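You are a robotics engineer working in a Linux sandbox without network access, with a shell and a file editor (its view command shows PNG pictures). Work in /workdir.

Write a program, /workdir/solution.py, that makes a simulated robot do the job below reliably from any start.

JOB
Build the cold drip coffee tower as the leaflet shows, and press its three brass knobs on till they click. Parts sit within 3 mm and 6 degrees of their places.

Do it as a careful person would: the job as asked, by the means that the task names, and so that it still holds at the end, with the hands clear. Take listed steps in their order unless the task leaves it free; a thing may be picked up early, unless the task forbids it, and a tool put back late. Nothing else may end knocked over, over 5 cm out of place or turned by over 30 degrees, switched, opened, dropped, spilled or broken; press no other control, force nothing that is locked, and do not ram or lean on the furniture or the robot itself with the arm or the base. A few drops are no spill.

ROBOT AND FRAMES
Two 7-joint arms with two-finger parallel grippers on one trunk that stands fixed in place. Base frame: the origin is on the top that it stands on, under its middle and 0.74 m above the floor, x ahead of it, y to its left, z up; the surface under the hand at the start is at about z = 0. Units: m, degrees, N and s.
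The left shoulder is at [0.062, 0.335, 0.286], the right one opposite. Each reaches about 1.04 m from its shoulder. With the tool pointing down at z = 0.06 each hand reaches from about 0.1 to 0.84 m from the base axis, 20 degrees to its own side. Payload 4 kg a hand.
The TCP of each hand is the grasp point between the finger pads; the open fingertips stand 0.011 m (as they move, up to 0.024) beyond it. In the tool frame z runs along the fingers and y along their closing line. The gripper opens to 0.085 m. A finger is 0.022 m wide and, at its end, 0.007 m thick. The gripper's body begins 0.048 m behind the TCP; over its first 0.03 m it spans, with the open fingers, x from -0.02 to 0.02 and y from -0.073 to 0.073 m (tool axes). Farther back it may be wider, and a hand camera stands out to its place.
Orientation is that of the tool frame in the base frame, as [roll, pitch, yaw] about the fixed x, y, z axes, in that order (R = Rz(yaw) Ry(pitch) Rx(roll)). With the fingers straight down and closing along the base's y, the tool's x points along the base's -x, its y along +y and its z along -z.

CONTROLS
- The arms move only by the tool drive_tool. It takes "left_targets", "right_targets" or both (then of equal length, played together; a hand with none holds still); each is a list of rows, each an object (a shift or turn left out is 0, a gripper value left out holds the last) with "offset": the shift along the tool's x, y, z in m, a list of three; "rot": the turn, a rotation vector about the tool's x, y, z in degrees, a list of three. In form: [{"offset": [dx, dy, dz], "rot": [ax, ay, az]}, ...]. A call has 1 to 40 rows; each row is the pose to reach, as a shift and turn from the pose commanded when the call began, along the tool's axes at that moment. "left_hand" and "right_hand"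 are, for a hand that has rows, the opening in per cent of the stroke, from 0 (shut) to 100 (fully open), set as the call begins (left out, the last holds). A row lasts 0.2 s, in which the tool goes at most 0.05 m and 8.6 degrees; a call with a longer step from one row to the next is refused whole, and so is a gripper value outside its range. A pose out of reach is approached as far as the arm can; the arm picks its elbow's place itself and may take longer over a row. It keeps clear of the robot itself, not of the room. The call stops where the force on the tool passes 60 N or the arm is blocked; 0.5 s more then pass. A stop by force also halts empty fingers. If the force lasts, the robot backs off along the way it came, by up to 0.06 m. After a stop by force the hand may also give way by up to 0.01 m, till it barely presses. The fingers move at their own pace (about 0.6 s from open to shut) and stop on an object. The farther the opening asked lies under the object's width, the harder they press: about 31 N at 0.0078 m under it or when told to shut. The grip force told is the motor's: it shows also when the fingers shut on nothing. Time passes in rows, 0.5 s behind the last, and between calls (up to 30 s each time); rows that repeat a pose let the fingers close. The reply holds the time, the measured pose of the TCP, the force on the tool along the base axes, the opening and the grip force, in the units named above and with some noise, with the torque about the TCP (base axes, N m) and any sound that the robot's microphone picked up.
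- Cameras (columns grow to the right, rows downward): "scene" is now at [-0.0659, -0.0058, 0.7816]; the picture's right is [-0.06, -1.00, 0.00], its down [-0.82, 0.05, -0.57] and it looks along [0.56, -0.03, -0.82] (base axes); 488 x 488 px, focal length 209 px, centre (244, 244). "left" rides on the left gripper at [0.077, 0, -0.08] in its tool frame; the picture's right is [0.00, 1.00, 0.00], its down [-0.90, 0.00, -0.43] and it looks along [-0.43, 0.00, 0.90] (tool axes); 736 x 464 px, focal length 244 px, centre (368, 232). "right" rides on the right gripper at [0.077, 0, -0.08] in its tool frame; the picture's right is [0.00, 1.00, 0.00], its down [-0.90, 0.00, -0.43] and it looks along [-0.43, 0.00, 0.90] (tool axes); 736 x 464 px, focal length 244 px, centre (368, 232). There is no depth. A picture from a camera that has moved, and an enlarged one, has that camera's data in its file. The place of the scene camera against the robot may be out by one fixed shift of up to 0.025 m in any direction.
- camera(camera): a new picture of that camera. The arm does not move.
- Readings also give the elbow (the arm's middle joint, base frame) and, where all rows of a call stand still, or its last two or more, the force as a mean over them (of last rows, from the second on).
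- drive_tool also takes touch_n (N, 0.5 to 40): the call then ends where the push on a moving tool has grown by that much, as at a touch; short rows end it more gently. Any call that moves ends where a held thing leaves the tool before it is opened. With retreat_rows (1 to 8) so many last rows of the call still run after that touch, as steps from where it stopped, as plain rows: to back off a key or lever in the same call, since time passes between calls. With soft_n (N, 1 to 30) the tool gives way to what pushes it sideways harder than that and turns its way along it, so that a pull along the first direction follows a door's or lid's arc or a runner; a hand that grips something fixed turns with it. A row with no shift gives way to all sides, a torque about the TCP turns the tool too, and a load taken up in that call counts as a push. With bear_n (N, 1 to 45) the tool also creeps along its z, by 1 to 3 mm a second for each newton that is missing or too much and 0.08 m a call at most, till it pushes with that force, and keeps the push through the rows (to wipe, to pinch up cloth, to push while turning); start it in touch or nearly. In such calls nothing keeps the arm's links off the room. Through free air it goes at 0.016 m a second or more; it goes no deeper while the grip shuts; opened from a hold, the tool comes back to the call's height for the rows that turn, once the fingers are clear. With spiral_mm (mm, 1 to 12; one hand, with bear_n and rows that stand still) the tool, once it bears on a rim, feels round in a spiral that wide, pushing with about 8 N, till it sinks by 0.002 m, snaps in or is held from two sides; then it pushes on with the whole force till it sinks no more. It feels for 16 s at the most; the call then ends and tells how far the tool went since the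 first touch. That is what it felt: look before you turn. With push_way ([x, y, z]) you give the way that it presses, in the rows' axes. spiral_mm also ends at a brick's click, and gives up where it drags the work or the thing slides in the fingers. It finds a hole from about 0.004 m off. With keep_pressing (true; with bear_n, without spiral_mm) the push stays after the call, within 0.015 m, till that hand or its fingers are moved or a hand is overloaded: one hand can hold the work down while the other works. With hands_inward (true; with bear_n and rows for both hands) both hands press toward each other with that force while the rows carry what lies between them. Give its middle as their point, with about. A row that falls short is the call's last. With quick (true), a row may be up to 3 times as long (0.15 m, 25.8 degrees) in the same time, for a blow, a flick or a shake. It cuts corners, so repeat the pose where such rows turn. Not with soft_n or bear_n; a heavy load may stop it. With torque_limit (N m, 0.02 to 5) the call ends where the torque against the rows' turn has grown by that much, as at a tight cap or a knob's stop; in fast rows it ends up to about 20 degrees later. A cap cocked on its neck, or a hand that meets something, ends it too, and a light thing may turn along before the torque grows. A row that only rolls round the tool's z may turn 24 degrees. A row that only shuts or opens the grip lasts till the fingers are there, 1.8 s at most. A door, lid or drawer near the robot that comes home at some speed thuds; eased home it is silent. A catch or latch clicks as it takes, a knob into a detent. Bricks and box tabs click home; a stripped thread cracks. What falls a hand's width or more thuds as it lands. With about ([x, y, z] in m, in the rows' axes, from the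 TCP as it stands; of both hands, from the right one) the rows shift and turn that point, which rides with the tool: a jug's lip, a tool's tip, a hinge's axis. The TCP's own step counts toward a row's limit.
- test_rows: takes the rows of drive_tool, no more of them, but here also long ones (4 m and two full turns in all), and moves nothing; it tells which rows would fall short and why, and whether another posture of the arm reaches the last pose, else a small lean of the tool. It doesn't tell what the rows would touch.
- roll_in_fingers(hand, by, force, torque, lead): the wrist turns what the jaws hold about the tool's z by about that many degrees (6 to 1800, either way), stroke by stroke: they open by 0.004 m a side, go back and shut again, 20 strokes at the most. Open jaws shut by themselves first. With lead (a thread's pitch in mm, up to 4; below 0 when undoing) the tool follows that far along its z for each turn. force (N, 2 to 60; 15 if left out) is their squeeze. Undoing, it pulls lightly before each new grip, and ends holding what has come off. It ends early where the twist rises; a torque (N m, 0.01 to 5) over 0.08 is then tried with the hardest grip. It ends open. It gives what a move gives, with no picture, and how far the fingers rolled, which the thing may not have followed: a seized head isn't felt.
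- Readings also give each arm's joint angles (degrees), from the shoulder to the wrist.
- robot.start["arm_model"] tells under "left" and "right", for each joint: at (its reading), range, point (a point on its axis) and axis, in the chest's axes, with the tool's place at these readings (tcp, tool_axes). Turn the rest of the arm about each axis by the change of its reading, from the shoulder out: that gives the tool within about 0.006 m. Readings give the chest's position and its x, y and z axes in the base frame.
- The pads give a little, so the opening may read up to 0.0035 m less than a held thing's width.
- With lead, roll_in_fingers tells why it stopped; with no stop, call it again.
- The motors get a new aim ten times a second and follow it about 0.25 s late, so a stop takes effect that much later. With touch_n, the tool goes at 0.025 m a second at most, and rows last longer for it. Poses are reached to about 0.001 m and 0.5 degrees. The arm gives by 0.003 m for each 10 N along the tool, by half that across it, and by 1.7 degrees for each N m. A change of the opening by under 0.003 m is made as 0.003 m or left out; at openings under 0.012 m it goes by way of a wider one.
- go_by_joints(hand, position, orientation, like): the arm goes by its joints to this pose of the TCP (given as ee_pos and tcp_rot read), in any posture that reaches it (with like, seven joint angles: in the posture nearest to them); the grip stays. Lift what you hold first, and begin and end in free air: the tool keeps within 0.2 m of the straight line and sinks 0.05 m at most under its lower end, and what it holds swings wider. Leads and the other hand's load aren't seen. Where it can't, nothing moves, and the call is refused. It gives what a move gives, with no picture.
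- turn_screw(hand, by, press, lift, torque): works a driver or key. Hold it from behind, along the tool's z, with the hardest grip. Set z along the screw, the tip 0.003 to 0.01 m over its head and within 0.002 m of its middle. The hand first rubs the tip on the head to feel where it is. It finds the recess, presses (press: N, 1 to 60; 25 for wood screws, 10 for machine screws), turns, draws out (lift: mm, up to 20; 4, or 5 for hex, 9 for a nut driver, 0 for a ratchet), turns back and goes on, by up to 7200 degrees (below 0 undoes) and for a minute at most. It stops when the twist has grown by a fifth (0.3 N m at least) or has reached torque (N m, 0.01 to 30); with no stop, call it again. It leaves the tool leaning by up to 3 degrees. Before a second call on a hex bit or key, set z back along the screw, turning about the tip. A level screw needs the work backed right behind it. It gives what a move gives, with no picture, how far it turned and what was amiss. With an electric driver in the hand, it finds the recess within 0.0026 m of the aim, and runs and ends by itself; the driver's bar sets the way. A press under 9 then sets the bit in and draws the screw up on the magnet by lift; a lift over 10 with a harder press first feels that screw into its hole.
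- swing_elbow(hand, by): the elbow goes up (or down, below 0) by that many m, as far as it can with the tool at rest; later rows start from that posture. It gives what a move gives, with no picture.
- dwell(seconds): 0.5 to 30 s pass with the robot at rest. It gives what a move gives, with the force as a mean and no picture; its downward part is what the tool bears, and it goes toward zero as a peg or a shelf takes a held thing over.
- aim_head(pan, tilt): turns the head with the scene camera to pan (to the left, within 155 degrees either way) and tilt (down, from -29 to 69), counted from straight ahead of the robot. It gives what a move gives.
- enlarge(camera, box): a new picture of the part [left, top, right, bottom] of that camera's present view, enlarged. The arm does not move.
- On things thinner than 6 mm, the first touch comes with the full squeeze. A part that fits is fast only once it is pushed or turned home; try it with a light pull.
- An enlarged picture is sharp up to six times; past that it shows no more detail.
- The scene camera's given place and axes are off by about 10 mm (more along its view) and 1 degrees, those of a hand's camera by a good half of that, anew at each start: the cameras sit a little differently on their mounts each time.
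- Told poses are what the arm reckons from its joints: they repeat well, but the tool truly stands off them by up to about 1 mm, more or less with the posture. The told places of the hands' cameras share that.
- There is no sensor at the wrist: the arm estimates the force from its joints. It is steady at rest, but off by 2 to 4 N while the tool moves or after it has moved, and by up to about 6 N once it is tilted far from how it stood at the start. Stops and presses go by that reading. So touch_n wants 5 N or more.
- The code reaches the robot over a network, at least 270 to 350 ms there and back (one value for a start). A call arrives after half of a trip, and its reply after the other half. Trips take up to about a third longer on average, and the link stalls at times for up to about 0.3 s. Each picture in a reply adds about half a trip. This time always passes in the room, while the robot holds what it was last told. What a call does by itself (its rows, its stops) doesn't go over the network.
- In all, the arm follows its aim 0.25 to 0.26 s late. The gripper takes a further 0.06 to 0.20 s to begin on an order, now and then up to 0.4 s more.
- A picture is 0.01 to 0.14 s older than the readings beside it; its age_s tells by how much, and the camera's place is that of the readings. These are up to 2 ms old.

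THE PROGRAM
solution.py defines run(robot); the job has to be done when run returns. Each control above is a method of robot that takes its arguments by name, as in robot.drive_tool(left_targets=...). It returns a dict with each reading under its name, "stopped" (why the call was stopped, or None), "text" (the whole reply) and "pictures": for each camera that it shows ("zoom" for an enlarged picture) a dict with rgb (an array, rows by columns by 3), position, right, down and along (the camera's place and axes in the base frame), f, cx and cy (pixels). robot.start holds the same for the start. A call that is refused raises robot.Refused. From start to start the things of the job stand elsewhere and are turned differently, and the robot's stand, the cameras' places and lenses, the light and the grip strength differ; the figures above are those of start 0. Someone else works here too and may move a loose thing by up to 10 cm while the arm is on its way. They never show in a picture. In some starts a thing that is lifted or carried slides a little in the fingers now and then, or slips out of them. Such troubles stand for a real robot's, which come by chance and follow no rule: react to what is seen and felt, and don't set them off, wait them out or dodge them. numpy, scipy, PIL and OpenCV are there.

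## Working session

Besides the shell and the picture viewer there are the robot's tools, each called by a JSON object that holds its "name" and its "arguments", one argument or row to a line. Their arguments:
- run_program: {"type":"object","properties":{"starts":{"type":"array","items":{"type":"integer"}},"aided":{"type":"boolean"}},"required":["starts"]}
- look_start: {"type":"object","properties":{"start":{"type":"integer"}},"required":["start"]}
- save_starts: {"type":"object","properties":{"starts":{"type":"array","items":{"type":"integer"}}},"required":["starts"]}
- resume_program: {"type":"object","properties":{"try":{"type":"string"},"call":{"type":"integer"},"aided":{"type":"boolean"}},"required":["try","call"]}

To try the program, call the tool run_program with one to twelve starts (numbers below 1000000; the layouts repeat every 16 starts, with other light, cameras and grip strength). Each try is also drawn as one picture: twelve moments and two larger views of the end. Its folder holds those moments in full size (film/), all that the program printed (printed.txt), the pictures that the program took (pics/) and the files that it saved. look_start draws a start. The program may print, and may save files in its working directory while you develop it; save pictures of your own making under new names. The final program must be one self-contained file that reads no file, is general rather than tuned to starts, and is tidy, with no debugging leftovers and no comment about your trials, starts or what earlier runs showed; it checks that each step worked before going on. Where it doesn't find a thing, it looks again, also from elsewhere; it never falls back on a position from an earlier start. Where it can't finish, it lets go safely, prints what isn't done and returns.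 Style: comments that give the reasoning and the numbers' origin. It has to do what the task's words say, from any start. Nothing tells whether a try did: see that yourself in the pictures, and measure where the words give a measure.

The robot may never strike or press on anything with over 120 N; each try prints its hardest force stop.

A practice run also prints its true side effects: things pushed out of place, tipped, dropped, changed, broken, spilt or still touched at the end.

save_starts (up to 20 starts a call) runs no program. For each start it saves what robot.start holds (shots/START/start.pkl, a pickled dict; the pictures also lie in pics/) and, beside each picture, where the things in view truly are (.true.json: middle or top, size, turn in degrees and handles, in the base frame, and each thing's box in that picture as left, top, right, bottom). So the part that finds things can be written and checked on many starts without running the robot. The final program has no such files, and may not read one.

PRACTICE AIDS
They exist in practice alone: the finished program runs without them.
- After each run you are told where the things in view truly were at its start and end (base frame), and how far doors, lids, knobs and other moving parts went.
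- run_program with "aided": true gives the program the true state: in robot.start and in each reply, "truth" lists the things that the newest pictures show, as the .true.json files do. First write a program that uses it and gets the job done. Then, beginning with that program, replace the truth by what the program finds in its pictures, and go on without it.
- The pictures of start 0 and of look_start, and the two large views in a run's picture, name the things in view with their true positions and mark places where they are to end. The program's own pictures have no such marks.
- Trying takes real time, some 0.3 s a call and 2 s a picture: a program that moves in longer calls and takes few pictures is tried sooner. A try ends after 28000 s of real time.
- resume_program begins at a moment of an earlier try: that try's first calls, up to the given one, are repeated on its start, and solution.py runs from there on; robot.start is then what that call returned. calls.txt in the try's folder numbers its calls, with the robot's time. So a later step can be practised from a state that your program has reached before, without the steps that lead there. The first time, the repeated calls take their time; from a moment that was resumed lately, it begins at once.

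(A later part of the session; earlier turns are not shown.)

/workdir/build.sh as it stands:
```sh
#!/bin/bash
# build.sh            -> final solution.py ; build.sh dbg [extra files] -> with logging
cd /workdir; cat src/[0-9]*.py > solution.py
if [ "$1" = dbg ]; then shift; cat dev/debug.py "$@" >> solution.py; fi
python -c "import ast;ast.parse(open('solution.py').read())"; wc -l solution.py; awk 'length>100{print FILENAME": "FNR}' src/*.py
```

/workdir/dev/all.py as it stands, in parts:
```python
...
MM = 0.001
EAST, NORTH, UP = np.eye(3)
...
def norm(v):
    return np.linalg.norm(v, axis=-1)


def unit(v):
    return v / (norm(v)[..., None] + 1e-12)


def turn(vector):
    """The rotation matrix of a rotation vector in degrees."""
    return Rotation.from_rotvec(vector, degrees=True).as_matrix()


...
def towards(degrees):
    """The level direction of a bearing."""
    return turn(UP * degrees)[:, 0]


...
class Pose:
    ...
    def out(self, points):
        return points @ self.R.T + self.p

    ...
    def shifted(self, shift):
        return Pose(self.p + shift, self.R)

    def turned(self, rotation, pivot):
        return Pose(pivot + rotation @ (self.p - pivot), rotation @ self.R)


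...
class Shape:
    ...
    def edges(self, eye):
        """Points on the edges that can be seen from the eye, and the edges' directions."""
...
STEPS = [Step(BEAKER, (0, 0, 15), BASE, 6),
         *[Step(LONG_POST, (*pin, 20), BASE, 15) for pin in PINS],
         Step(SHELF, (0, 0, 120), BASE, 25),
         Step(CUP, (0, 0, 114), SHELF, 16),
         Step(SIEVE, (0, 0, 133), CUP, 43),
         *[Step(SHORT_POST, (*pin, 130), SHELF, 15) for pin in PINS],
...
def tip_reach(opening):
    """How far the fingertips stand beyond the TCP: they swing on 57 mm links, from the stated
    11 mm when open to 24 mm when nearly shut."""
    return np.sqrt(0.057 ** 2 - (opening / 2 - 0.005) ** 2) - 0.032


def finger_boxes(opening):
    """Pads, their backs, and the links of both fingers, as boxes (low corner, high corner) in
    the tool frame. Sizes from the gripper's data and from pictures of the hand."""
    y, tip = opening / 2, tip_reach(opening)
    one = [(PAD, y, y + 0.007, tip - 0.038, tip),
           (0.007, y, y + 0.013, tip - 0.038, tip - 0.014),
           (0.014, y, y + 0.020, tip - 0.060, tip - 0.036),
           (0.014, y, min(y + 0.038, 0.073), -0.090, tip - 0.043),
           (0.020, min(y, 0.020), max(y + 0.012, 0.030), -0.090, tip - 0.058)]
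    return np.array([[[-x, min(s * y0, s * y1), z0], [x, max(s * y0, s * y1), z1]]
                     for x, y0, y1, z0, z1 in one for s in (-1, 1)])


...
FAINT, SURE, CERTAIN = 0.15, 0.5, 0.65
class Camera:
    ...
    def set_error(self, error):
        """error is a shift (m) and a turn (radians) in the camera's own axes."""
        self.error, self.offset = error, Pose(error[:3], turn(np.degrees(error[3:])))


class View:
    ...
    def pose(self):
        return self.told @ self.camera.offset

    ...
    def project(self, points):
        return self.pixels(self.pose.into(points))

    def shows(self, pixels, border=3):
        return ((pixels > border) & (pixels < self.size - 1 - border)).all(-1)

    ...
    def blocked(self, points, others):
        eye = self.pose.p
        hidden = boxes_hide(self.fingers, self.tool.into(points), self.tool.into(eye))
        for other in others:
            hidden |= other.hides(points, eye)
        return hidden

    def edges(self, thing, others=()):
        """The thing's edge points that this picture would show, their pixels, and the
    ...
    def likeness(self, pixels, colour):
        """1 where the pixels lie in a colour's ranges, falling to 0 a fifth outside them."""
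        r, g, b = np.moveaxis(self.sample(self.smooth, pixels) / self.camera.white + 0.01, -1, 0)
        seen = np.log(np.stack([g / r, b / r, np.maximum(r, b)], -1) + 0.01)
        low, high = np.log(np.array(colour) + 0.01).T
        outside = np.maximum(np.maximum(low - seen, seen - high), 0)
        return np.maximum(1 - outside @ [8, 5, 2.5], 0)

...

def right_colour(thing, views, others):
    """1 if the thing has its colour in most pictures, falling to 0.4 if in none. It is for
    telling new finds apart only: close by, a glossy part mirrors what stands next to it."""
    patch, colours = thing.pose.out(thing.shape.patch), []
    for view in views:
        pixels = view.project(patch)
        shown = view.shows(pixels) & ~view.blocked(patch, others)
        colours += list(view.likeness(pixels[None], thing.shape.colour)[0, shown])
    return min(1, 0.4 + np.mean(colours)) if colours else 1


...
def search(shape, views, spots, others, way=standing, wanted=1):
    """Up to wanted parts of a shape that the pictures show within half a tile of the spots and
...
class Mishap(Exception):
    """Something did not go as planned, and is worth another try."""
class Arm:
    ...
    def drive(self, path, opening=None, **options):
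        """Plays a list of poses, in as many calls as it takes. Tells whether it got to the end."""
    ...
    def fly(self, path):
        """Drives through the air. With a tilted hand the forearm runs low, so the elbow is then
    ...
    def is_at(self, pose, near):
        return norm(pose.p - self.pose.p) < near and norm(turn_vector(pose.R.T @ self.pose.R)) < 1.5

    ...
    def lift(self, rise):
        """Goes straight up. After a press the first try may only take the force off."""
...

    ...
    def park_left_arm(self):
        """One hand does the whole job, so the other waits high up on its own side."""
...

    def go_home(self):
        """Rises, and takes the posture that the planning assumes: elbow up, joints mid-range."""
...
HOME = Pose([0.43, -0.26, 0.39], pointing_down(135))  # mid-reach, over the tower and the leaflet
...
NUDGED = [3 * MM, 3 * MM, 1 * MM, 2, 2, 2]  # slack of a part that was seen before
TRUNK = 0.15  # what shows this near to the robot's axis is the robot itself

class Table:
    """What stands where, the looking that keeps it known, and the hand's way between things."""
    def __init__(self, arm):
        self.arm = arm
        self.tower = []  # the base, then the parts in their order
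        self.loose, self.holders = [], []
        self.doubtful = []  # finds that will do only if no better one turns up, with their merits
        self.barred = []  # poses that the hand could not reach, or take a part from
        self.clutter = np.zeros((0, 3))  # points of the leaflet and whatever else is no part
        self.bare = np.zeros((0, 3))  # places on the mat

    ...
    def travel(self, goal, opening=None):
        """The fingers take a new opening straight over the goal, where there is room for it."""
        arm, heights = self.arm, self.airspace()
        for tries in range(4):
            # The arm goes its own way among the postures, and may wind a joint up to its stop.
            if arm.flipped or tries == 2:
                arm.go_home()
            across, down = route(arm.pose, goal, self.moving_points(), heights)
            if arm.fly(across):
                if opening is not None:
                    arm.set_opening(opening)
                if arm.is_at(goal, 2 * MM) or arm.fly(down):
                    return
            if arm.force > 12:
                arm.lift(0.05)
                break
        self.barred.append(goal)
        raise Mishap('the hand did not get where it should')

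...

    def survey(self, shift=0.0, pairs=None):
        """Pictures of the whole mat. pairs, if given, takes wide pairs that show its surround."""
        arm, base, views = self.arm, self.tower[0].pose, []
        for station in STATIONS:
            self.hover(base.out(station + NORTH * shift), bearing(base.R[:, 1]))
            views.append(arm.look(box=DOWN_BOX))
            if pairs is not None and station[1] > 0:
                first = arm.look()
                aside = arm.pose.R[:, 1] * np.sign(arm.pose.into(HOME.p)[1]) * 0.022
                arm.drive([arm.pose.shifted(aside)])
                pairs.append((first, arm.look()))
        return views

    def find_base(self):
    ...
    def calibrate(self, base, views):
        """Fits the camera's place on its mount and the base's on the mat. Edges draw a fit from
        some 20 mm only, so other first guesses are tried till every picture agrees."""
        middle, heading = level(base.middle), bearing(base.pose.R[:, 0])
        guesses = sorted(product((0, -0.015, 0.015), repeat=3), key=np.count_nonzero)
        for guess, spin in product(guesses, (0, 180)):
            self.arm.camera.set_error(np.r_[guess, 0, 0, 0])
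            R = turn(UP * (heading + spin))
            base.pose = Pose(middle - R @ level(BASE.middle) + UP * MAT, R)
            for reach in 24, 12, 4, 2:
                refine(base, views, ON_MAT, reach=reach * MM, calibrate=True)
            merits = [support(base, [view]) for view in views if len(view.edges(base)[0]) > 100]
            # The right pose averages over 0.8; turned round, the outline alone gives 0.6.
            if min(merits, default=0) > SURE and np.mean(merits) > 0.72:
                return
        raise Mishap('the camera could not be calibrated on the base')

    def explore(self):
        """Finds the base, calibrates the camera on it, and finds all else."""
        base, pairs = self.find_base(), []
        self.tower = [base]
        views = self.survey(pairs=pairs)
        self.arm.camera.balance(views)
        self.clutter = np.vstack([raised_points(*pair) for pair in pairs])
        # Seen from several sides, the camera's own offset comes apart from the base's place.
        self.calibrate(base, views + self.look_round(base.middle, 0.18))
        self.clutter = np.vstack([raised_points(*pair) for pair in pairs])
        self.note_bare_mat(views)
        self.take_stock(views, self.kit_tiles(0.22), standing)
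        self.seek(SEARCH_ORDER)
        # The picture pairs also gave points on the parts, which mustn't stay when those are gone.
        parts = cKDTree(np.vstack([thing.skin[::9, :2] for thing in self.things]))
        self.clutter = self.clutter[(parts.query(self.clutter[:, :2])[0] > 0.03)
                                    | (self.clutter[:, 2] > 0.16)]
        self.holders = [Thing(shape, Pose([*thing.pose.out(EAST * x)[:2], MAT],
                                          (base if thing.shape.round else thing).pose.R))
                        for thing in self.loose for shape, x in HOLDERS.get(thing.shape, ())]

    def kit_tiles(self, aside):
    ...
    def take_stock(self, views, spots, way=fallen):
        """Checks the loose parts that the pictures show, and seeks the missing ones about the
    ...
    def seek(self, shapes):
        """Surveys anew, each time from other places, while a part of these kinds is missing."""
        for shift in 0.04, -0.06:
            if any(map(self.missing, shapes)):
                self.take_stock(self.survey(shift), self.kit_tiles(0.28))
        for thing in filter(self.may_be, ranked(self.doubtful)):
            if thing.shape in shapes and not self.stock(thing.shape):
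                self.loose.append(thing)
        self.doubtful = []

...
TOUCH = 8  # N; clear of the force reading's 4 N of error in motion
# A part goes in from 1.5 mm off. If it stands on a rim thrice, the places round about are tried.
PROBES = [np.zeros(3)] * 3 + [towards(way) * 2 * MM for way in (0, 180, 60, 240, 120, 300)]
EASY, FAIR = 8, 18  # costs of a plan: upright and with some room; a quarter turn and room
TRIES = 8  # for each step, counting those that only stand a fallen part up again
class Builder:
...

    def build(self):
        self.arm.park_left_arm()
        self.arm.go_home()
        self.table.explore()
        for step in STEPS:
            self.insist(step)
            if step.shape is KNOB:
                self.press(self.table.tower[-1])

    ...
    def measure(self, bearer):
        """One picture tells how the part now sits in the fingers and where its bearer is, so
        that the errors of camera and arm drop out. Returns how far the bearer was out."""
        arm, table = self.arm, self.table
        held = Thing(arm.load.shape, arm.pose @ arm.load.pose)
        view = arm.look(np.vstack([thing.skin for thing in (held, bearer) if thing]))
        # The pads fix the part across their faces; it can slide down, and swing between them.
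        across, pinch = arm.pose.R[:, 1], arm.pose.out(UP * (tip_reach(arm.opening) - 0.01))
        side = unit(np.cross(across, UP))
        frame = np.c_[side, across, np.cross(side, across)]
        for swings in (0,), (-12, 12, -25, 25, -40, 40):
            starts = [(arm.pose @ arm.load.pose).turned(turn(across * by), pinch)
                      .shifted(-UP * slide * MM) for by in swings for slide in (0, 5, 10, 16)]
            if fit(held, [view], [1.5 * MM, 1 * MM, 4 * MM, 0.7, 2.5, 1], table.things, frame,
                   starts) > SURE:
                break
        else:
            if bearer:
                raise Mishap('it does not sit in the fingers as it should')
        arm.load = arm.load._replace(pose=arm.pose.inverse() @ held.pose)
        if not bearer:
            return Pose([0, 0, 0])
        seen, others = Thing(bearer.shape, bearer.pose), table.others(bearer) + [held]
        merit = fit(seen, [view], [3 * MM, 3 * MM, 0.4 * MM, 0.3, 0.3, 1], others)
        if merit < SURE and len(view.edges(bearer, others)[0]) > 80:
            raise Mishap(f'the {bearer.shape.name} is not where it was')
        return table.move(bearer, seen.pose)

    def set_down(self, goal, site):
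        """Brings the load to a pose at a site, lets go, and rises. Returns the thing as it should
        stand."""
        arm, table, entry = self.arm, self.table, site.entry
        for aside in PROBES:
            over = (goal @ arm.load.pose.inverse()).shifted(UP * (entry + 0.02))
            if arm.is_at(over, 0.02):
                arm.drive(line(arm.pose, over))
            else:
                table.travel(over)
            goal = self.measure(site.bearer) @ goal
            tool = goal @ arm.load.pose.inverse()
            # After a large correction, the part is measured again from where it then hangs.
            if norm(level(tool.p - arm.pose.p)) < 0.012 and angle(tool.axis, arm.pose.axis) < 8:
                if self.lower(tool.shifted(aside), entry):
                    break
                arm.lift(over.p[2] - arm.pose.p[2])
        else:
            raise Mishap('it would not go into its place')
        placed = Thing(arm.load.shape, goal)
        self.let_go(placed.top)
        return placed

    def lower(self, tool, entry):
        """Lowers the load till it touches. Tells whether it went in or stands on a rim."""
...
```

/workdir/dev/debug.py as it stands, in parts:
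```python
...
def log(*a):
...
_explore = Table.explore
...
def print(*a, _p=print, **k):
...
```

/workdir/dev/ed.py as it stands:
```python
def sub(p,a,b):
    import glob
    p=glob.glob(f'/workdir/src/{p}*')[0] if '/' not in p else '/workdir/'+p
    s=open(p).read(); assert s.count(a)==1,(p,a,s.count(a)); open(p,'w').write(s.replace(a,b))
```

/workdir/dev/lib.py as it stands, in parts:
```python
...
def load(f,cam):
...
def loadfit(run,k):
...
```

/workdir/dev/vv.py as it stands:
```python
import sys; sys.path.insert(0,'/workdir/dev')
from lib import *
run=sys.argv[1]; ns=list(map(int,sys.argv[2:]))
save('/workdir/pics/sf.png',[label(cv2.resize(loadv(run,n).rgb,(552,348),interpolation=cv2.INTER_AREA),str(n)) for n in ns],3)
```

```bash
cd /workdir; cat > dev/t40.py <<'EOF'
import glob,re,collections
rows=collections.defaultdict(list)
for f in sorted(glob.glob('runs/01[5-9]_start*/log.txt')):
    cur=None
    for l in open(f):
        m=re.search(r'PLAN (.*?) \[.*pitch (\d+) (HOME|rest).*take tilt (\d+).*leave tilt (\d+)',l)
        if m:
            cur=[m.group(1),m.group(3),int(m.group(5)),0,0,f.split('/')[1], 'tilt 0 take' in l]; 
            rows[(m.group(3), m.group(1), int(round(int(m.group(5))/15)*15))].append(cur)
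        elif 'LOWER False' in l and cur: cur[3]+=1
        elif 'LOWER True' in l and cur: cur[4]+=1; cur=None
        elif 'PRINT' in l and cur: cur.append(l.split('PRINT')[1].strip()[-22:]); cur=None
for k in sorted(rows):
    if k[2]>=15 and k[0]=='HOME': print(k,[(c[3],'ok' if c[4] else c[-1]) for c in rows[k]])
print()
for k in sorted(rows):
    if k[2]==0 and k[0]=='HOME': print(k,collections.Counter(c[3] for c in rows[k] if c[4]))
print()
for k in sorted(rows):
    if k[0]=='rest': print(k,[(c[3],'ok' if c[4] else c[-1]) for c in rows[k]])
EOF
python dev/t40.py; grep -h "did not stay" runs/01[5-9]_start*/log.txt | wc -l
```

```text
('HOME', 'beaker', 15) [(0, 'no longer where it was'), (0, 'ok'), (0, 'ok'), (0, 'ok'), (0, 'ok'), (0, 'ok'), (0, 'ok'), (0, 'ped out of the fingers'), (0, 'ped out of the fingers'), (0, 'ok'), (0, 'ok'), (0, 'ped out of the fingers'), (0, 'ok')]
('HOME', 'beaker', 45) [(0, 'ok')]
('HOME', 'bowl', 45) [(0, 'ok')]
('HOME', 'cup', 15) [(0, 'ped out of the fingers'), (0, 'ok'), (0, 'ok'), (0, 'ok'), (0, 'ok'), (0, 'ok'), (0, 'ped out of the fingers'), (0, 'ok'), (0, 'ok'), (0, 'ok'), (0, 'ok'), (0, 'ok'), (0, 'ok'), (0, 'ped out of the fingers'), (0, 'ok'), (1, 'ok'), (0, 'ok'), (0, 'ped out of the fingers'), (0, 'ok'), (0, 'ok')]
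('HOME', 'cup', 45) [(0, 'did not get hold of it'), (0, 'ok'), (0, 'ok')]
('HOME', 'cup', 60) [(0, 'ok')]
('HOME', 'knob', 15) [(0, 'no longer where it was'), (0, 'ped out of the fingers'), (0, 'ok'), (0, 'ok'), (0, 'ok'), (0, 'ped out of the fingers'), (0, 'ok'), (0, 'ok'), (0, 'no longer where it was'), (0, 'ok'), (0, 'ok')]
('HOME', 'knob', 60) [(0, 'no longer where it was'), (9, ' not go into its place'), (0, 'ok'), (0, 'ok'), (0, 'ok'), (0, 'ok')]
('HOME', 'knob', 75) [(0, 'ok'), (0, 'ok'), (0, 'ok'), (0, 'ped out of the fingers'), (0, 'ok'), (0, 'ok')]
('HOME', 'lid', 15) [(0, 'ok')]
('HOME', 'long post', 30) [(0, 'ped out of the fingers'), (0, 'ok')]
('HOME', 'long post', 45) [(0, 'ok'), (0, 'ok'), (6, 'ok'), (0, 'no longer where it was'), (0, 'ok')]
('HOME', 'long post', 60) [(0, 'ok'), (0, 'ok'), (0, 'ok')]
('HOME', 'shelf', 15) [(0, 'ok'), (0, 'ok'), (0, 'ok'), (0, 'ok'), (0, 'ok'), (0, 'ok'), (0, 'ok')]
('HOME', 'short post', 15) [(0, 'no longer where it was'), (0, 'no longer where it was')]
('HOME', 'short post', 30) [(0, 'ok')]
('HOME', 'short post', 45) [(0, 'ok'), (0, 'ok'), (0, 'ok')]
('HOME', 'short post', 60) [(0, 'ok'), (0, 'ok')]
('HOME', 'short post', 75) [(0, 'ok'), (0, 'ok'), (9, ' not go into its place'), (9, ' not go into its place'), (9, ' not go into its place'), (9, ' not go into its place'), (9, ' not go into its place'), (1, 'ok')]
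('HOME', 'short post', 90) [(0, 'ok'), (9, ' not go into its place'), (9, ' not go into its place'), (0, 'ok')]
('HOME', 'sieve', 15) [(0, 'ped out of the fingers'), (0, 'ok'), (0, 'ped out of the fingers'), (0, 'ok'), (0, 'no longer where it was'), (0, 'ok'), (0, 'ok'), (0, 'ok'), (0, 'ok'), (0, 'ok')]
('HOME', 'sieve', 30) [(0, 'ped out of the fingers'), (0, 'ok'), (0, 'ped out of the fingers')]

('HOME', 'beaker', 0) Counter({0: 30})
('HOME', 'bowl', 0) Counter({0: 25})
('HOME', 'cup', 0) Counter({0: 19})
('HOME', 'knob', 0) Counter({0: 80})
('HOME', 'lid', 0) Counter({0: 23})
('HOME', 'long post', 0) Counter({0: 111})
('HOME', 'needle', 0) Counter({0: 24})
('HOME', 'shelf', 0) Counter({0: 66, 1: 1})
('HOME', 'short post', 0) Counter({0: 98, 1: 1})
('HOME', 'sieve', 0) Counter({0: 29})

('rest', 'beaker', 0) [(0, 'ok')]
('rest', 'bowl', 0) [(0, 'ot get where it should')]
('rest', 'cup', 0) [(0, 'ok')]
('rest', 'cup', 45) [(0, 'did not get hold of it'), (0, 'ok')]
('rest', 'knob', 0) [(0, 'ok'), (0, 'no longer where it was'), (0, 't something on its way'), (0, 'did not get hold of it'), (0, 'ok'), (0, 'ok'), (0, 'ok'), (0, 'ped out of the fingers')]
('rest', 'knob', 15) [(0, 'no longer where it was'), (0, 'no longer where it was'), (0, 'no longer where it was'), (0, 'no longer where it was'), (0, 'no longer where it was'), (0, 'no longer where it was'), (0, 'no longer where it was'), (0, 'ok'), (0, 'no longer where it was')]
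('rest', 'knob', 30) [(0, 'ok')]
('rest', 'knob', 45) [(0, 'no longer where it was'), (0, 'no longer where it was'), (0, 'no longer where it was'), (0, 'no longer where it was'), (0, 'no longer where it was'), (0, 'no longer where it was'), (0, 'no longer where it was'), (0, 'ok')]
('rest', 'long post', 0) [(0, 'ok'), (0, 'no longer where it was'), (0, 'did not get hold of it'), (0, 'ok'), (0, 'ok')]
('rest', 'long post', 60) [(0, 'ok')]
('rest', 'needle', 0) [(0, 'ok'), (0, 'did not get hold of it'), (0, 'ok'), (0, 'ok'), (0, 'ok'), (0, 'ok')]
('rest', 'needle', 15) [(0, 'ok'), (0, 'ok')]
('rest', 'needle', 30) [(0, 'ok'), (0, 'ok'), (0, 'ok')]
('rest', 'needle', 45) [(0, 'ck is not where it was')]
('rest', 'needle', 60) [(0, 'ok'), (0, 'ok'), (0, 'ped out of the fingers'), (0, 'ot get where it should'), (0, 'ok')]
('rest', 'short post', 0) [(0, 'ok')]
('rest', 'short post', 15) [(0, 'ok'), (0, 'ok')]
('rest', 'sieve', 0) [(0, 'ok'), (0, 'ok'), (0, 'ok')]
('rest', 'sieve', 45) [(0, 'did not get hold of it')]
('rest', 'sieve', 60) [(0, 'ok'), (0, 'ok'), (0, 'ok'), (2, 'ok')]
('rest', 'sieve', 75) [(0, 'ok')]
3
```

```bash
cd /workdir; grep -l "not go into" runs/01[5-9]_start*/log.txt; cat dev/lib.py | head -60; for f in $(grep -l "not go into" runs/01[5-9]_start*/log.txt); do echo $f; grep -B12 -m1 "not go into" $f | grep -v '#' | cut -c1-220; done
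```

```text
runs/015_start24/log.txt
runs/019_start74/log.txt
runs/019_start81/log.txt
import glob,pickle,sys,os
src=''.join(open(f).read() for f in sorted(glob.glob('/workdir/src/[0-9]*.py')))
exec(compile(src,'/workdir/dev/all.py','exec'),globals()); open('/workdir/dev/all.py','w').write(src)
NAMES={'long post':LONG_POST,'short post':SHORT_POST,'tower shelf':SHELF,'coffee beaker':BEAKER,'amber grounds cup':CUP,'spreader sieve':SIEVE,'blue water bowl':BOWL,'valve needle':NEEDLE,'bowl lid':LID,'brass knob':KNOB,'tower base':BASE}
def load(f,cam):
    d=pickle.load(open(f,'rb')); v=View(d['pic'],cam,Pose(d['p'],d['R']),d['w']); v.truth=d.get('truth'); v.file=f; return v
def from_truth(t):
    s=NAMES[t['name']]; R=turn(UP*t['yaw']); return Thing(s,Pose(np.array(t['centre'])-R@s.middle,R))
def draw(v,things,others=(),sc=1,crop=None):
    im=cv2.resize(v.rgb,None,fx=sc,fy=sc,interpolation=cv2.INTER_CUBIC)
    for t in things:
        for p in v.edges(t,others)[1]: cv2.circle(im,tuple(int(round(c)) for c in (p+.5)*sc-.5),1,(255,0,255),-1)
    if crop:
        c=((v.project(things[0].middle)+.5)*sc).astype(int); im=cv2.copyMakeBorder(im,crop,crop,crop,crop,0); c=np.clip(c,0,v.size*sc-1)
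        im=im[c[1]+crop//2:c[1]+crop//2+crop,c[0]+crop//2:c[0]+crop//2+crop].copy()
    return im
def save(name,ims,cols):
    ims=list(ims)
    while len(ims)%cols: ims.append(ims[0]*0)
    cv2.imwrite(name,np.vstack([np.hstack(ims[i:i+cols]) for i in range(0,len(ims),cols)])[:,:,::-1])
def label(im,s):
    cv2.putText(im,s,(2,12),0,.42,(255,255,0),1); return im
np.set_printoptions(precision=2,suppress=True,linewidth=200)
def calib(run):
    cam=Camera(); V=[load(f,cam) for f in sorted(glob.glob(run+'/*cal[012].pkl'))]
    o=V[0].tool.p*[1,1,0]+UP*MAT; b=Thing(BASE,Pose(o,turn(UP*135)))
    refine(b,V,[.01,.01,1e-4,.1,.1,2],reach=.008,calibrate=True); refine(b,V,[.01,.01,1e-4,.1,.1,2],reach=.002,calibrate=True)
    ring=b.pose.out(circle(0,.012,.12,0,.005)[0]); px=np.vstack([v.sample(v.smooth,v.project(ring)[None])[0][v.shows(v.project(ring))&~v.blocked(ring,[])] for v in V])
    px=px[px.min(1)>.7*px.max(1)]; cam.white=np.median(px[px.sum(1)>=np.median(px.sum(1))],0)
    return cam,b,V
def calib2(run):
    cam,b,V=calib(run); S=[load(f,cam) for f in sorted(glob.glob(run+'/survey*.pkl'))]
    refine(b,V+S,[.01,.01,1e-4,.1,.1,2],reach=.004,calibrate=True)
    return cam,b,V,S
def draw2(v,t,others=(),size=380):
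    pts,px,ac=v.edges(t,others); near=max(1.3,.5*MM*v.f/norm(t.middle-v.pose.p))
    gap,clear=v.nearest_edges(px,ac,.6*near); ok=(np.abs(gap)<near)&(clear>.3)
    lo,hi=px.min(0),px.max(0); c=(lo+hi)/2; sc=size/((hi-lo).max()*1.15)
    M=np.array([[sc,0,size/2-sc*c[0]],[0,sc,size/2-sc*c[1]]]); im=cv2.warpAffine(v.rgb,M,(size,size),flags=cv2.INTER_CUBIC)
    im=(255*(im/255.)**.7).astype(np.uint8)
    for p,o in zip(px,ok): cv2.circle(im,tuple(int(round(x)) for x in M@[*p,1]),1,(0,255,0) if o else (255,0,255),-1)
    return im
SH={s.name:s for s in [*NAMES.values(),PEG,BLOCK,RAIL]}
def unpack(t): return Thing(SH[t[0]],Pose(t[1],t[2]))
def loadv(run,n,cam=None):
    d=pickle.load(open(f'/workdir/runs/{run}/v/{n:03d}.pkl','rb')); pic=dict(d['pic']); pic['rgb']=cv2.imdecode(pic['rgb'],1)
    if cam is None: cam=Camera(); cam.set_error(d['error']); cam.white=d['white']
    v=View(pic,cam,Pose(d['p'],d['R']),d['w']); v.truth=d.get('truth'); v.n=n; return v
def loadfit(run,k):
    d=pickle.load(open(f'/workdir/runs/{run}/v/fit{k:03d}.pkl','rb')); cam=Camera(); cam.set_error(d['error']); cam.white=d['white']
    d['V']=[loadv(run,n,cam) for n in d['views']]; d['t']=unpack(d['thing']); d['O']=[unpack(o) for o in d['others']]
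    d['t0']=Thing(d['t'].shape,Pose(*d['before'])); d['S']=[Pose(*s) for s in d['starts']] or None; return d
runs/015_start24/log.txt
[ 878.1] LOWER False [ 0.7 -0.2 12.5]
[ 880.3] FIT106 [104] 0.34 moved [0. 0. 0.] knob [ 442.4 -165.3  273.1] tilt 0.3 err [0.4 1.7 1.1] true tilt 90
[ 880.3] FIT107 [104] 0.49 moved [0. 0. 0.] knob [ 442.4 -165.3  273.1] tilt 0.3 err [0.4 1.7 1.1] true tilt 90
[ 880.3] FIT108 [104] 0.76 moved [-0.1  0.2  0.7] shelf [ 465.8 -141.4  227.7] tilt 0.3 err [-0.2  1.6  0.7] true tilt 0
[ 885.5] LOWER False [-0.5  0.2 12.2]
[ 886.7] PRINT knob: it would not go into its place
runs/019_start74/log.txt
[ 696.6] FIT78 [78] 0.83 moved [-0.2  0.2  0.8] shelf [ 429.1 -107.3  133.8] tilt 0.1 err [-0.9  0.7  0.8] true tilt 0
[ 701.0] LOWER False [ 0.3 -0.2 17.1]
[ 703.6] FIT79 [79] 0.79 moved [ 0.4 -0.   0.2] short post [ 475.3 -129.9  225.7] tilt 0.2 err [-0.7  4.1  1.7] true tilt 4
[ 703.6] FIT80 [79] 0.79 moved [ 0.2 -0.1  0.8] shelf [ 429.3 -107.4  133.8] tilt 0.0 err [-0.7  0.6  0.8] true tilt 0
[ 707.9] LOWER False [-0.6  0.5 17.4]
[ 709.2] PRINT short post: it would not go into its place
runs/019_start81/log.txt
[ 838.7] FIT75 [81] 0.73 moved [-0.1 -0.3  0.6] shelf [430.  -37.1 133.6] tilt 0.1 err [-0.  -0.1  0.6] true tilt 0
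[ 843.0] LOWER False [ 0.3  0.  16.3]
[ 845.1] FIT76 [82] 0.81 moved [0.4 0.4 0.1] short post [476.  -58.8 226.6] tilt 0.3 err [-1.   3.2  1.6] true tilt 3
[ 845.1] FIT77 [82] 0.77 moved [0.3 0.3 0.7] shelf [430.3 -36.8 133.7] tilt 0.2 err [0.3 0.2 0.7] true tilt 0
[ 849.5] LOWER False [ 0.5  0.4 16.7]
[ 850.8] PRINT short post: it would not go into its place
```

```bash
cd /workdir; cat dev/sf.py; OMP_NUM_THREADS=1 python dev/sf.py 019_start74 79 80; cp pics/sf.png pics/sf2.png; OMP_NUM_THREADS=1 python dev/vv.py 019_start74 79; grep -m1 -n "=====.*short" -A14 runs/019_start74/log.txt | cut -c1-200 | head -5; grep "PLAN short" runs/019_start74/log.txt runs/019_start81/log.txt | cut -c1-260
```

```text
# sf.py run k k k ... : draws the fits
from lib import *
run=sys.argv[1]; ims=[]
for k in sys.argv[2:]:
    if '_' in k: run=k; continue
    d=loadfit(run,int(k))
    for v in d['V']:
        if len(v.edges(d['t'],d['O'])[0])>2: ims.append(label(draw2(v,d['t'],d['O'],420),f"{run[4:]} fit{k} v{v.n} {d['t'].shape.name} {d['merit']:.2f}"))
save('/workdir/pics/sf.png',ims,min(3,len(ims)))
179:[ 298.5] ===== short post 8
180-[ 298.5] PLAN short post [250.  -60.4  62.1] tilt 0.4 err [-1.  -0.4  1.1] true tilt 0 cost 0.10 hold 0.0 w 16 pitch 0 HOME take tilt 0 head -90 leave tilt 0 head -145 2.8s
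181-[ 305.1]   #133 drive 10 {} -> [250.3 -61.  170.5] F [-1.8, 1.1, -0.6] w 23.8 q [ 15  22 -50 118  21  51  13] ez 0.68 
182-[ 306.6]   #134 drive 2 {'right_hand': 37.6} -> [250.4 -61.  170.4] F [-1.8, 1.1, -0.7] w 32.3 q [ 15  22 -50 118  21  51  13] ez 0.68 
183-[ 306.6] FIT31 [39] 0.91 moved [ 0.3 -0.8 -1.1] short post [250.3 -61.2  61. ] tilt 0.1 err [-0.7 -1.2  0. ] true tilt 0
runs/019_start74/log.txt:[ 298.5] PLAN short post [250.  -60.4  62.1] tilt 0.4 err [-1.  -0.4  1.1] true tilt 0 cost 0.10 hold 0.0 w 16 pitch 0 HOME take tilt 0 head -90 leave tilt 0 head -145 2.8s
runs/019_start74/log.txt:[ 327.6] PLAN short post [211.1 -21.5  62.2] tilt 0.5 err [-0.9 -0.5  1.2] true tilt 0 cost 0.12 hold 0.0 w 16 pitch 0 HOME take tilt 1 head -90 leave tilt 0 head -145 1.9s
runs/019_start74/log.txt:[ 355.7] PLAN short post [172.1  17.2  61.7] tilt 0.7 err [-0.9 -0.8  0.7] true tilt 0 cost 0.12 hold 0.0 w 16 pitch 0 HOME take tilt 1 head -110 leave tilt 0 head -155 0.8s
runs/019_start74/log.txt:[ 603.6] PLAN short post [177.5 -24.8  15.9] tilt 89.6 err [-0.5 -0.8 -0.1] true tilt 90 cost 20.59 hold 3.0 w 16 pitch 90 HOME take tilt 10 head -152 leave tilt 90 head 95 4.4s
runs/019_start74/log.txt:[1084.3] PLAN short post [595.9 -63.7  16.1] tilt 89.9 err [-1.1  0.3  0.1] true tilt 90 cost 16.48 hold 4.3 w 16 pitch 45 HOME take tilt 45 head -78 leave tilt 45 head 135 1.4s
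runs/019_start81/log.txt:[ 406.0] PLAN short post [251.1  11.2  61.1] tilt 0.4 err [0.1 0.2 0.1] true tilt 0 cost 0.09 hold 0.0 w 16 pitch 0 HOME take tilt 0 head -90 leave tilt 0 head -145 2.8s
runs/019_start81/log.txt:[ 434.4] PLAN short post [211.9  50.2  60.8] tilt 0.4 err [-0.1  0.2 -0.2] true tilt 0 cost 0.12 hold 0.0 w 16 pitch 0 HOME take tilt 0 head -90 leave tilt 0 head -135 1.4s
runs/019_start81/log.txt:[ 710.1] PLAN short post [173.4  89.2  61.6] tilt 0.7 err [0.4 1.2 0.6] true tilt 0 cost 0.12 hold 0.0 w 16 pitch 0 HOME take tilt 1 head -110 leave tilt 0 head -135 5.1s
runs/019_start81/log.txt:[ 757.6] PLAN short post [224.8  -6.2  16.3] tilt 90.2 err [-0.2  0.8  0.3] true tilt 90 cost 20.16 hold 1.5 w 16 pitch 90 HOME take tilt 0 head -91 leave tilt 90 head 105 5.0s
runs/019_start81/log.txt:[ 912.5] PLAN short post [357.9 252.2  15.8] tilt 90.0 err [-1.1  0.2 -0.2] true tilt 90 cost 17.13 hold 3.0 w 16 pitch 75 HOME take tilt 15 head -42 leave tilt 75 head 86 1.2s
runs/019_start81/log.txt:[1065.2] PLAN short post [357.9 252.2  15.8] tilt 90.0 err [-0.1  0.2 -0.2] true tilt 90 cost 17.13 hold 3.0 w 16 pitch 75 HOME take tilt 15 head -42 leave tilt 75 head 86 1.5s
runs/019_start81/log.txt:[1219.1] PLAN short post [357.9 252.2  15.8] tilt 90.0 err [-0.1  0.2 -0.2] true tilt 90 cost 17.13 hold 3.0 w 16 pitch 75 HOME take tilt 15 head -42 leave tilt 75 head 85 1.3s
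runs/019_start81/log.txt:[1372.4] PLAN short post [357.9 252.2  15.8] tilt 90.0 err [-1.1  0.2 -0.2] true tilt 90 cost 17.13 hold 3.0 w 16 pitch 75 HOME take tilt 15 head -42 leave tilt 75 head 85 1.6s
runs/019_start81/log.txt:[1525.3] PLAN short post [357.9 252.2  15.8] tilt 90.0 err [-0.1  0.2 -0.2] true tilt 90 cost 17.13 hold 3.0 w 16 pitch 75 HOME take tilt 15 head -42 leave tilt 75 head 86 1.9s
runs/019_start81/log.txt:[1680.6] PLAN short post [357.9 252.2  15.8] tilt 90.0 err [ 0.9  0.2 -0.2] true tilt 90 cost 17.13 hold 3.0 w 16 pitch 75 HOME take tilt 15 head -42 leave tilt 75 head 85 1.4s
```

View /workdir/pics/sf.png

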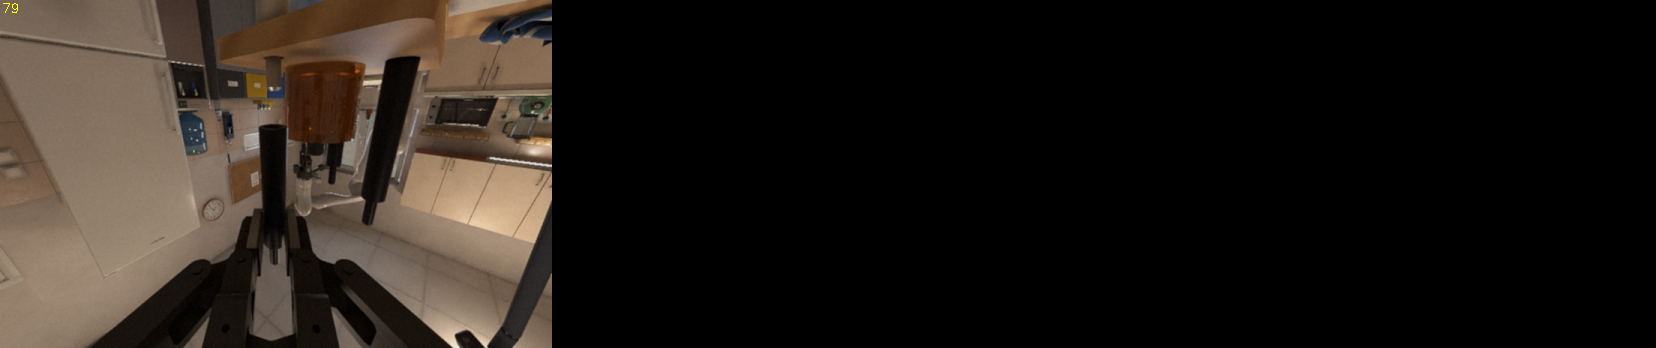

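```bash
cd /workdir; cat > /tmp/e1.py <<'EOF'
import sys; sys.path.insert(0,'/workdir/dev')
from ed import sub
# 1: settle, calibration
sub('70','''                if arm.is_at(goal, 2 * MM) or arm.fly(down):
                    return''','''                # The repeated rows let the arm come to rest, as a picture may be 0.14 s old.
                if arm.fly(down + [goal] * 2):
                    return''')
sub('70','''                arm.drive([arm.pose.shifted(aside)])''','''                arm.drive([arm.pose.shifted(aside)] * 3)''')
sub('70','''some 20 mm only, so other first guesses are tried till every picture agrees."""''','''some 20 mm only, so other first guesses are tried till all pictures but one agree."""''')
sub('70','''            if min(merits, default=0) > SURE and np.mean(merits) > 0.72:
                return''','''            if sum(merit > SURE for merit in merits) >= max(len(merits) - 1, 3):
                if np.mean(merits) > 0.72:
                    return''')
sub('70','''    def explore(self):
        """Finds the base, calibrates the camera on it, and finds all else."""
        base, pairs = self.find_base(), []
        self.tower = [base]
        views = self.survey(pairs=pairs)''','''    def explore(self, shift):
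        """Finds the base, calibrates the camera on it, and finds all else."""
        base, pairs = self.find_base(), []
        self.tower = [base]
        views = self.survey(shift, pairs)''')
sub('70','''    def survey(self, shift=0.0, pairs=None):''','''    def survey(self, shift, pairs=None):''')
sub('70','''TRUNK = 0.15 ''','''TRUNK = 0.09 ''')
sub('70','''        for shift in 0.04, -0.06:
            if any(map(self.missing, shapes)):
                self.take_stock(self.survey(shift), self.kit_tiles(0.28))''','''        for shift in 0.04, -0.06, 0.16:
            if any(map(self.missing, shapes)):
                self.take_stock(self.survey(shift), self.kit_tiles(0.25 + abs(shift)))''')
sub('80','''    def build(self):
        self.arm.park_left_arm()
        self.arm.go_home()
        self.table.explore()
        for step in STEPS:''','''    def prepare(self):
        """Learns what stands where. If that fails it begins afresh, from other places."""
        self.arm.park_left_arm()
        for shift in 0, 0.03, -0.03:
            try:
                self.arm.go_home()
                return self.table.explore(shift)
            except self.troubles as mishap:
                print(f'survey: {mishap}')
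                self.arm.camera.set_error(np.zeros(6))
                self.table = Table(self.arm)
        raise Mishap('the kit could not be surveyed')

    def build(self):
        self.prepare()
        for step in STEPS:''')
# 2: plausibility of new finds
sub('40','''def right_colour(thing, views, others):
    """1 if the thing has its colour in most pictures, falling to 0.4 if in none. It is for
    telling new finds apart only: close by, a glossy part mirrors what stands next to it."""
    patch, colours = thing.pose.out(thing.shape.patch), []
    for view in views:
        pixels = view.project(patch)
        shown = view.shows(pixels) & ~view.blocked(patch, others)
        colours += list(view.likeness(pixels[None], thing.shape.colour)[0, shown])
    return min(1, 0.4 + np.mean(colours)) if colours else 1
''','''def plausible(thing, views, others):
    """1 if the thing has its colour in most pictures, and they show as much of it as one free
    picture would: a few edges peeping out from behind others can be matched by chance. It is for
    new finds only, since close by a glossy part mirrors what stands next to it."""
    patch, colours, free = thing.pose.out(thing.shape.patch), [], 0
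    for view in views:
        pixels = view.project(patch)
        shown = view.shows(pixels) & ~view.blocked(patch, others)
        colours += list(view.likeness(pixels[None], thing.shape.colour)[0, shown])
        free += len(view.edges(thing, others)[0]) / max(len(view.edges(thing)[0]), 1)
    return min(1, 0.4 + np.mean(colours or 0)) * min(1, free)
''')
sub('45','right_colour','plausible')
sub('70','right_colour','plausible')
# 3: probes
sub('80','''# A part goes in from 1.5 mm off. If it stands on a rim thrice, the places round about are tried.
PROBES = [np.zeros(3)] * 3 + [towards(way) * 2 * MM for way in (0, 180, 60, 240, 120, 300)]
''','''# A part goes in from 1.5 mm off. If it stands on a rim twice, the places round about are tried,
# in mm along and across the pads. They go farther along, as the camera looks that way.
PROBES = [(0, 0), (0, 0), (2.5, 0), (-2.5, 0), (5, 0), (-5, 0), *product((1.2, -1.2), (2, -2))]
''')
sub('80','''        across, pinch = arm.pose.R[:, 1], arm.pose.out(UP * (tip_reach(arm.opening) - 0.01))
        side = unit(np.cross(across, UP))
        frame = np.c_[side, across, np.cross(side, across)]
        for swings in (0,), (-12, 12, -25, 25, -40, 40):
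            starts = [(arm.pose @ arm.load.pose).turned(turn(across * by), pinch)''','''        frame, pinch = pad_axes(arm.pose), arm.pose.out(UP * (tip_reach(arm.opening) - 0.01))
        for swings in (0,), (-12, 12, -25, 25, -40, 40):
            starts = [(arm.pose @ arm.load.pose).turned(turn(frame[:, 1] * by), pinch)''')
sub('80','''                if self.lower(tool.shifted(aside), entry):
                    break
                arm.lift(over.p[2] - arm.pose.p[2])
        else:
            raise''','''                if self.lower(tool.shifted(pad_axes(tool)[:, :2] @ aside * MM), entry):
                    break
                arm.lift(over.p[2] - arm.pose.p[2])
        else:
            table.barred.append(over)
            raise''')
sub('30','''def finger_boxes(opening):''','''def pad_axes(tool):
    """Three directions, as columns: level along the pads, across them, and up along them."""
    across = tool.R[:, 1]
    along = unit(np.cross(across, UP))
    return np.c_[along, across, np.cross(along, across)]


def finger_boxes(opening):''')
sub('70','''# poses that the hand could not reach, or take a part from''','''# poses that the hand could not reach, or take or fit a part from''')
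sub('dev/debug.py','''def explore(self):
    _explore(self);''','''def explore(self, shift):
    _explore(self, shift);''')
EOF
python /tmp/e1.py; grep -n right_colour dev/*.py src/*.py | grep -v all.py | head; ./build.sh; grep -n "FIT.*\[9[3-8], 9" runs/019_start84/log.txt | cut -c1-200; cat dev/t37.py
```

```text
dev/e1.py:166:        merit *= right_colour(thing, views, self.things)
dev/t20.py:27:            m=support(t,c['V'],c['O'])*right_colour(t,c['V'],c['O'])
1856 solution.py
453:[ 944.5] FIT77 [93, 94, 95] 0.90 moved [  10.3   26.3 -112.2] knob [549.8 -88.5  38. ] tilt 109.3 err [  71.8  -26.5 -204. ] true tilt 0
460:[ 977.0] FIT78 [96, 97, 98] 0.24 moved [0. 0. 0.] knob [ 545.5 -130.5  241.5] tilt 0.0 err [ 67.5 -68.5  -0.5] true tilt 0
from lib import *
run='019_start87'; cam=Camera(); cam.white=loadv(run,16).camera.white
V=[loadv(run,n,cam) for n in (2,3,4,7,10,13,14,15,16)]; v1=loadv(run,1,cam)
base=search(BASE,[v1],tiles(np.array([.5,-.1,0]),.1),[])[0][1]
middle, heading = level(base.middle), bearing(base.pose.R[:, 0]); print(heading)
for guess,spin in [((0,0,0),0),((0,0,0),180),((.015,0,0),0)]:
    cam.set_error(np.r_[guess, 0, 0, 0]); R = turn(UP * (heading + spin))
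    base.pose = Pose(middle - R @ level(BASE.middle) + UP * MAT, R)
    for reach in 24, 12, 4, 2: refine(base, V, ON_MAT, reach=reach * MM, calibrate=True)
    print(base.pose.p*1e3,cam.error*1e3,[(len(v.edges(base)[0]),round(float(support(base,[v])),2)) for v in V])
    if spin==0 and not any(guess): save('/workdir/pics/sf.png',[draw2(v,base,size=420) for v in V],3)
```

```bash
cd /workdir; cat > dev/t41.py <<'EOF'
from lib import *
import re
for f in sorted(glob.glob('/workdir/runs/01[6-9]_start*/log.txt')):
    run=f.split('/')[-2]; prev=''
    for l in open(f):
        m=re.search(r'FIT(\d+) \[(\d+), (\d+), (\d+)\] ([\d.]+) .*err \[(.*?)\]',l)
        if m and float(m.group(5))>0.5 and ('SEARCH' in prev or prev.startswith('     ')):
            d=loadfit(run,int(m.group(1))); t=d['t']; e=norm(np.array(m.group(6).split(),float))
            free=sum(len(v.edges(t,d['O'])[0])/max(len(v.edges(t)[0]),1) for v in d['V'])
            p=plausible(t,d['V'],d['O'])
            if p<0.95 or e>5 or free<1.5: print(run,m.group(1),t.shape.name,m.group(5),f'err {e:.0f} free {free:.2f} plaus {p:.2f}')
        prev=l
EOF
cd dev; OMP_NUM_THREADS=1 python t41.py; OMP_NUM_THREADS=1 python t37.py
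```

```text
017_start66 68 knob 0.74 err 68 free 3.00 plaus 1.00
017_start69 62 knob 0.87 err 66 free 2.98 plaus 1.00
017_start69 72 knob 0.57 err 91 free 0.33 plaus 0.13
017_start69 73 knob 0.93 err 42 free 2.07 plaus 1.00
017_start70 84 knob 0.93 err 292 free 3.00 plaus 1.00
017_start71 71 knob 0.91 err 250 free 3.00 plaus 1.00
017_start73 77 knob 0.91 err 80 free 1.58 plaus 1.00
018_start68 59 knob 0.66 err 93 free 2.68 plaus 1.00
018_start68 65 knob 0.68 err 93 free 2.69 plaus 1.00
018_start68 76 knob 0.74 err 93 free 2.75 plaus 1.00
018_start74 71 knob 0.54 err 329 free 3.00 plaus 0.80
018_start74 72 knob 0.64 err 221 free 1.00 plaus 0.40
018_start74 80 knob 0.54 err 334 free 3.00 plaus 0.76
018_start75 16 long post 0.57 err 25 free 3.00 plaus 1.00
018_start75 101 long post 0.51 err 300 free 3.00 plaus 1.00
018_start75 106 long post 0.52 err 358 free 3.00 plaus 1.00
018_start75 147 long post 0.58 err 261 free 3.00 plaus 1.00
018_start75 174 long post 0.51 err 300 free 3.00 plaus 1.00
018_start75 180 long post 0.52 err 269 free 3.00 plaus 1.00
018_start75 207 long post 0.51 err 304 free 3.00 plaus 1.00
018_start76 58 knob 0.93 err 100 free 2.00 plaus 1.00
018_start76 64 knob 0.87 err 245 free 3.00 plaus 1.00
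018_start77 59 knob 0.80 err 34 free 3.00 plaus 1.00
018_start79 14 long post 0.51 err 6 free 2.64 plaus 1.00
018_start80 68 knob 0.85 err 138 free 3.00 plaus 1.00
018_start80 80 knob 0.82 err 311 free 3.00 plaus 1.00
018_start81 71 knob 0.75 err 100 free 1.15 plaus 1.00
018_start81 77 knob 0.70 err 108 free 1.07 plaus 1.00
018_start81 86 knob 0.52 err 113 free 1.21 plaus 0.40
018_start81 90 knob 0.70 err 236 free 1.14 plaus 1.00
018_start81 95 knob 0.51 err 105 free 1.53 plaus 0.76
018_start81 96 knob 0.69 err 241 free 1.07 plaus 1.00
019_start68 61 knob 0.81 err 92 free 3.00 plaus 1.00
019_start68 77 needle 0.55 err 198 free 1.83 plaus 0.40
019_start68 81 needle 0.56 err 192 free 1.42 plaus 0.40
019_start68 82 needle 0.51 err 238 free 1.20 plaus 1.00
019_start74 86 short post 0.51 err 113 free 2.00 plaus 1.00
019_start75 60 knob 0.87 err 115 free 2.97 plaus 1.00
019_start81 210 knob 0.84 err 77 free 2.80 plaus 1.00
019_start84 77 knob 0.90 err 218 free 1.00 plaus 0.40
019_start84 81 knob 0.93 err 210 free 0.50 plaus 0.20
019_start84 83 knob 0.58 err 151 free 1.38 plaus 0.44
019_start84 84 knob 0.75 err 96 free 0.25 plaus 0.10
019_start84 89 knob 0.91 err 217 free 1.00 plaus 0.40
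019_start84 93 knob 0.74 err 203 free 0.17 plaus 0.07
019_start84 97 knob 0.69 err 124 free 1.74 plaus 0.40
019_start84 99 knob 0.62 err 116 free 0.12 plaus 0.11
019_start84 100 knob 0.61 err 142 free 1.07 plaus 0.61
019_start84 101 knob 0.52 err 42 free 1.00 plaus 0.40
019_start84 105 knob 0.89 err 217 free 1.00 plaus 0.40
019_start84 108 knob 0.74 err 207 free 0.11 plaus 0.05
019_start85 65 short post 0.61 err 35 free 3.00 plaus 0.95
019_start86 67 knob 0.93 err 106 free 3.00 plaus 1.00
134.7602920045135
[ 508.89 -101.08    7.96] [  3.92   1.7  -11.73   0.93   6.23   7.86] [(283, 0.88), (310, 0.8), (213, 0.74), (227, 0.92), (217, 0.32), (310, 0.75), (267, 0.93), (280, 0.79), (267, 0.9)]
[ 491.93 -118.07    8.  ] [  3.68   1.27 -11.78  -0.11   7.05   7.97] [(277, 0.58), (310, 0.61), (214, 0.5), (231, 0.62), (228, 0.29), (310, 0.46), (267, 0.64), (274, 0.53), (267, 0.64)]
[ 508.89 -101.08    7.96] [  3.92   1.7  -11.73   0.93   6.23   7.86] [(283, 0.88), (310, 0.8), (213, 0.74), (227, 0.92), (217, 0.32), (310, 0.75), (267, 0.93), (280, 0.79), (267, 0.9)]
```

```bash
cd /workdir; cat dev/mock.py | head -70
```

```text
import lib
from t14 import *
import pickle
class Refused(Exception): pass
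class Fake:
    Refused=Refused
    def __init__(s): s.start=pickle.load(open('/workdir/shots/1/start.pkl','rb')); s.pose=HOME; s.w=.085; s.grab=0; s.worst={}; s.n=0
    def reply(s):
        return {'right_ee_pos':s.pose.p,'right_tcp_rot':Rotation.from_matrix(s.pose.R).as_euler('xyz',degrees=True),'right_width':s.w,'right_elbow':posture(s.pose).elbow,'right_wrist_force':[0,0,0],'right_joint angles':[1]*7,'text':'heard: snap','stopped':None}
    def drive_tool(s,right_targets,right_hand=None,touch_n=None):
        p0=last=s.pose; s.n+=len(right_targets)
        for r in right_targets:
            s.pose=p0@Pose(r['offset'],turn(r['rot']))
            assert norm(s.pose.p-last.p)<.05 and norm(turn_vector(s.pose.R.T@last.R))<8.6; last=s.pose
            a=posture(s.pose)
            for k in 'stretch','twist','bend','roll':
                v=float(getattr(a,k)); lo,hi=s.worst.get(k,(v,v)); s.worst[k]=round(min(lo,v),2),round(max(hi,v),2)
        if right_hand is not None: s.w=max(right_hand*.00085,s.grab if right_hand==0 else 0)
        return s.reply()
V=loadv('014_start34',10)
lib.fit=lambda *a,**k:1.
lib.Arm.look=lambda *a,**k:V
lib.Table.take_stock=lambda *a,**k:[]
for a in sys.argv[1:]:
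    seed=list(map(int,a.split(','))); B,T,t,run,gap=scene(np.random.default_rng(seed),seed[1],seed[2])
    R=Fake(); B.arm=T.arm=Arm(R); B.arm.read(R.reply()); B.troubles=Mishap,Refused
    tk=Builder.take
    def take(plan): R.grab=plan.hold.width; tk(B,plan); R.grab=0
    B.take=take
    def lower(tool,entry): B.arm.plumb(tool,8); return True
    B.lower=lower
    B.insist(STEPS[seed[1]])
    if STEPS[seed[1]].shape is KNOB: B.clicks=B.arm.clicks; B.press(T.tower[-1])
    print(a,len(T.tower),R.n,R.worst,flush=True)
    if seed[3]==0 and seed[1]<16:
        plan=B.choose(STEPS[seed[1]+1]) if any(x.shape is STEPS[seed[1]+1].shape for x in T.loose) else None
        if plan: B.take(plan); B.recover(STEPS[seed[1]+1],B.arm.pose.p) if False else (B.free_hand(),T.find_tower()); B.withdraw(); print('aside ok',B.arm.load)
```

```bash
cd /workdir/dev; OMP_NUM_THREADS=1 python mock.py 1,11,90,0 2,7,90,0 3,4,0,0 2>&1 | tail -8; python - <<'EOF'
from scipy.spatial import cKDTree
import numpy as np
p=np.zeros((0,3)); print(p[cKDTree(p).query_ball_point(p,0.02,return_length=True)>4].shape, cKDTree(np.ones((3,2))).query(p[:,:2])[0].shape)
EOF
cd ..; ./build.sh dbg; cp -r src src_v020
```

```text
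1,11,90,0 13 216 {'stretch': (0.36, 0.64), 'twist': (0.0, 46.44), 'bend': (31.77, 98.03), 'roll': (-141.09, 54.57)}
2,7,90,0 9 207 {'stretch': (0.45, 0.71), 'twist': (0.0, 50.2), 'bend': (32.9, 118.04), 'roll': (-57.04, 126.06)}
3,4,0,0 6 86 {'stretch': (0.46, 0.68), 'twist': (0.0, 0.0), 'bend': (48.88, 89.55), 'roll': (-69.31, 16.94)}
aside ok None
(0, 3) (0,)
1936 solution.py
```

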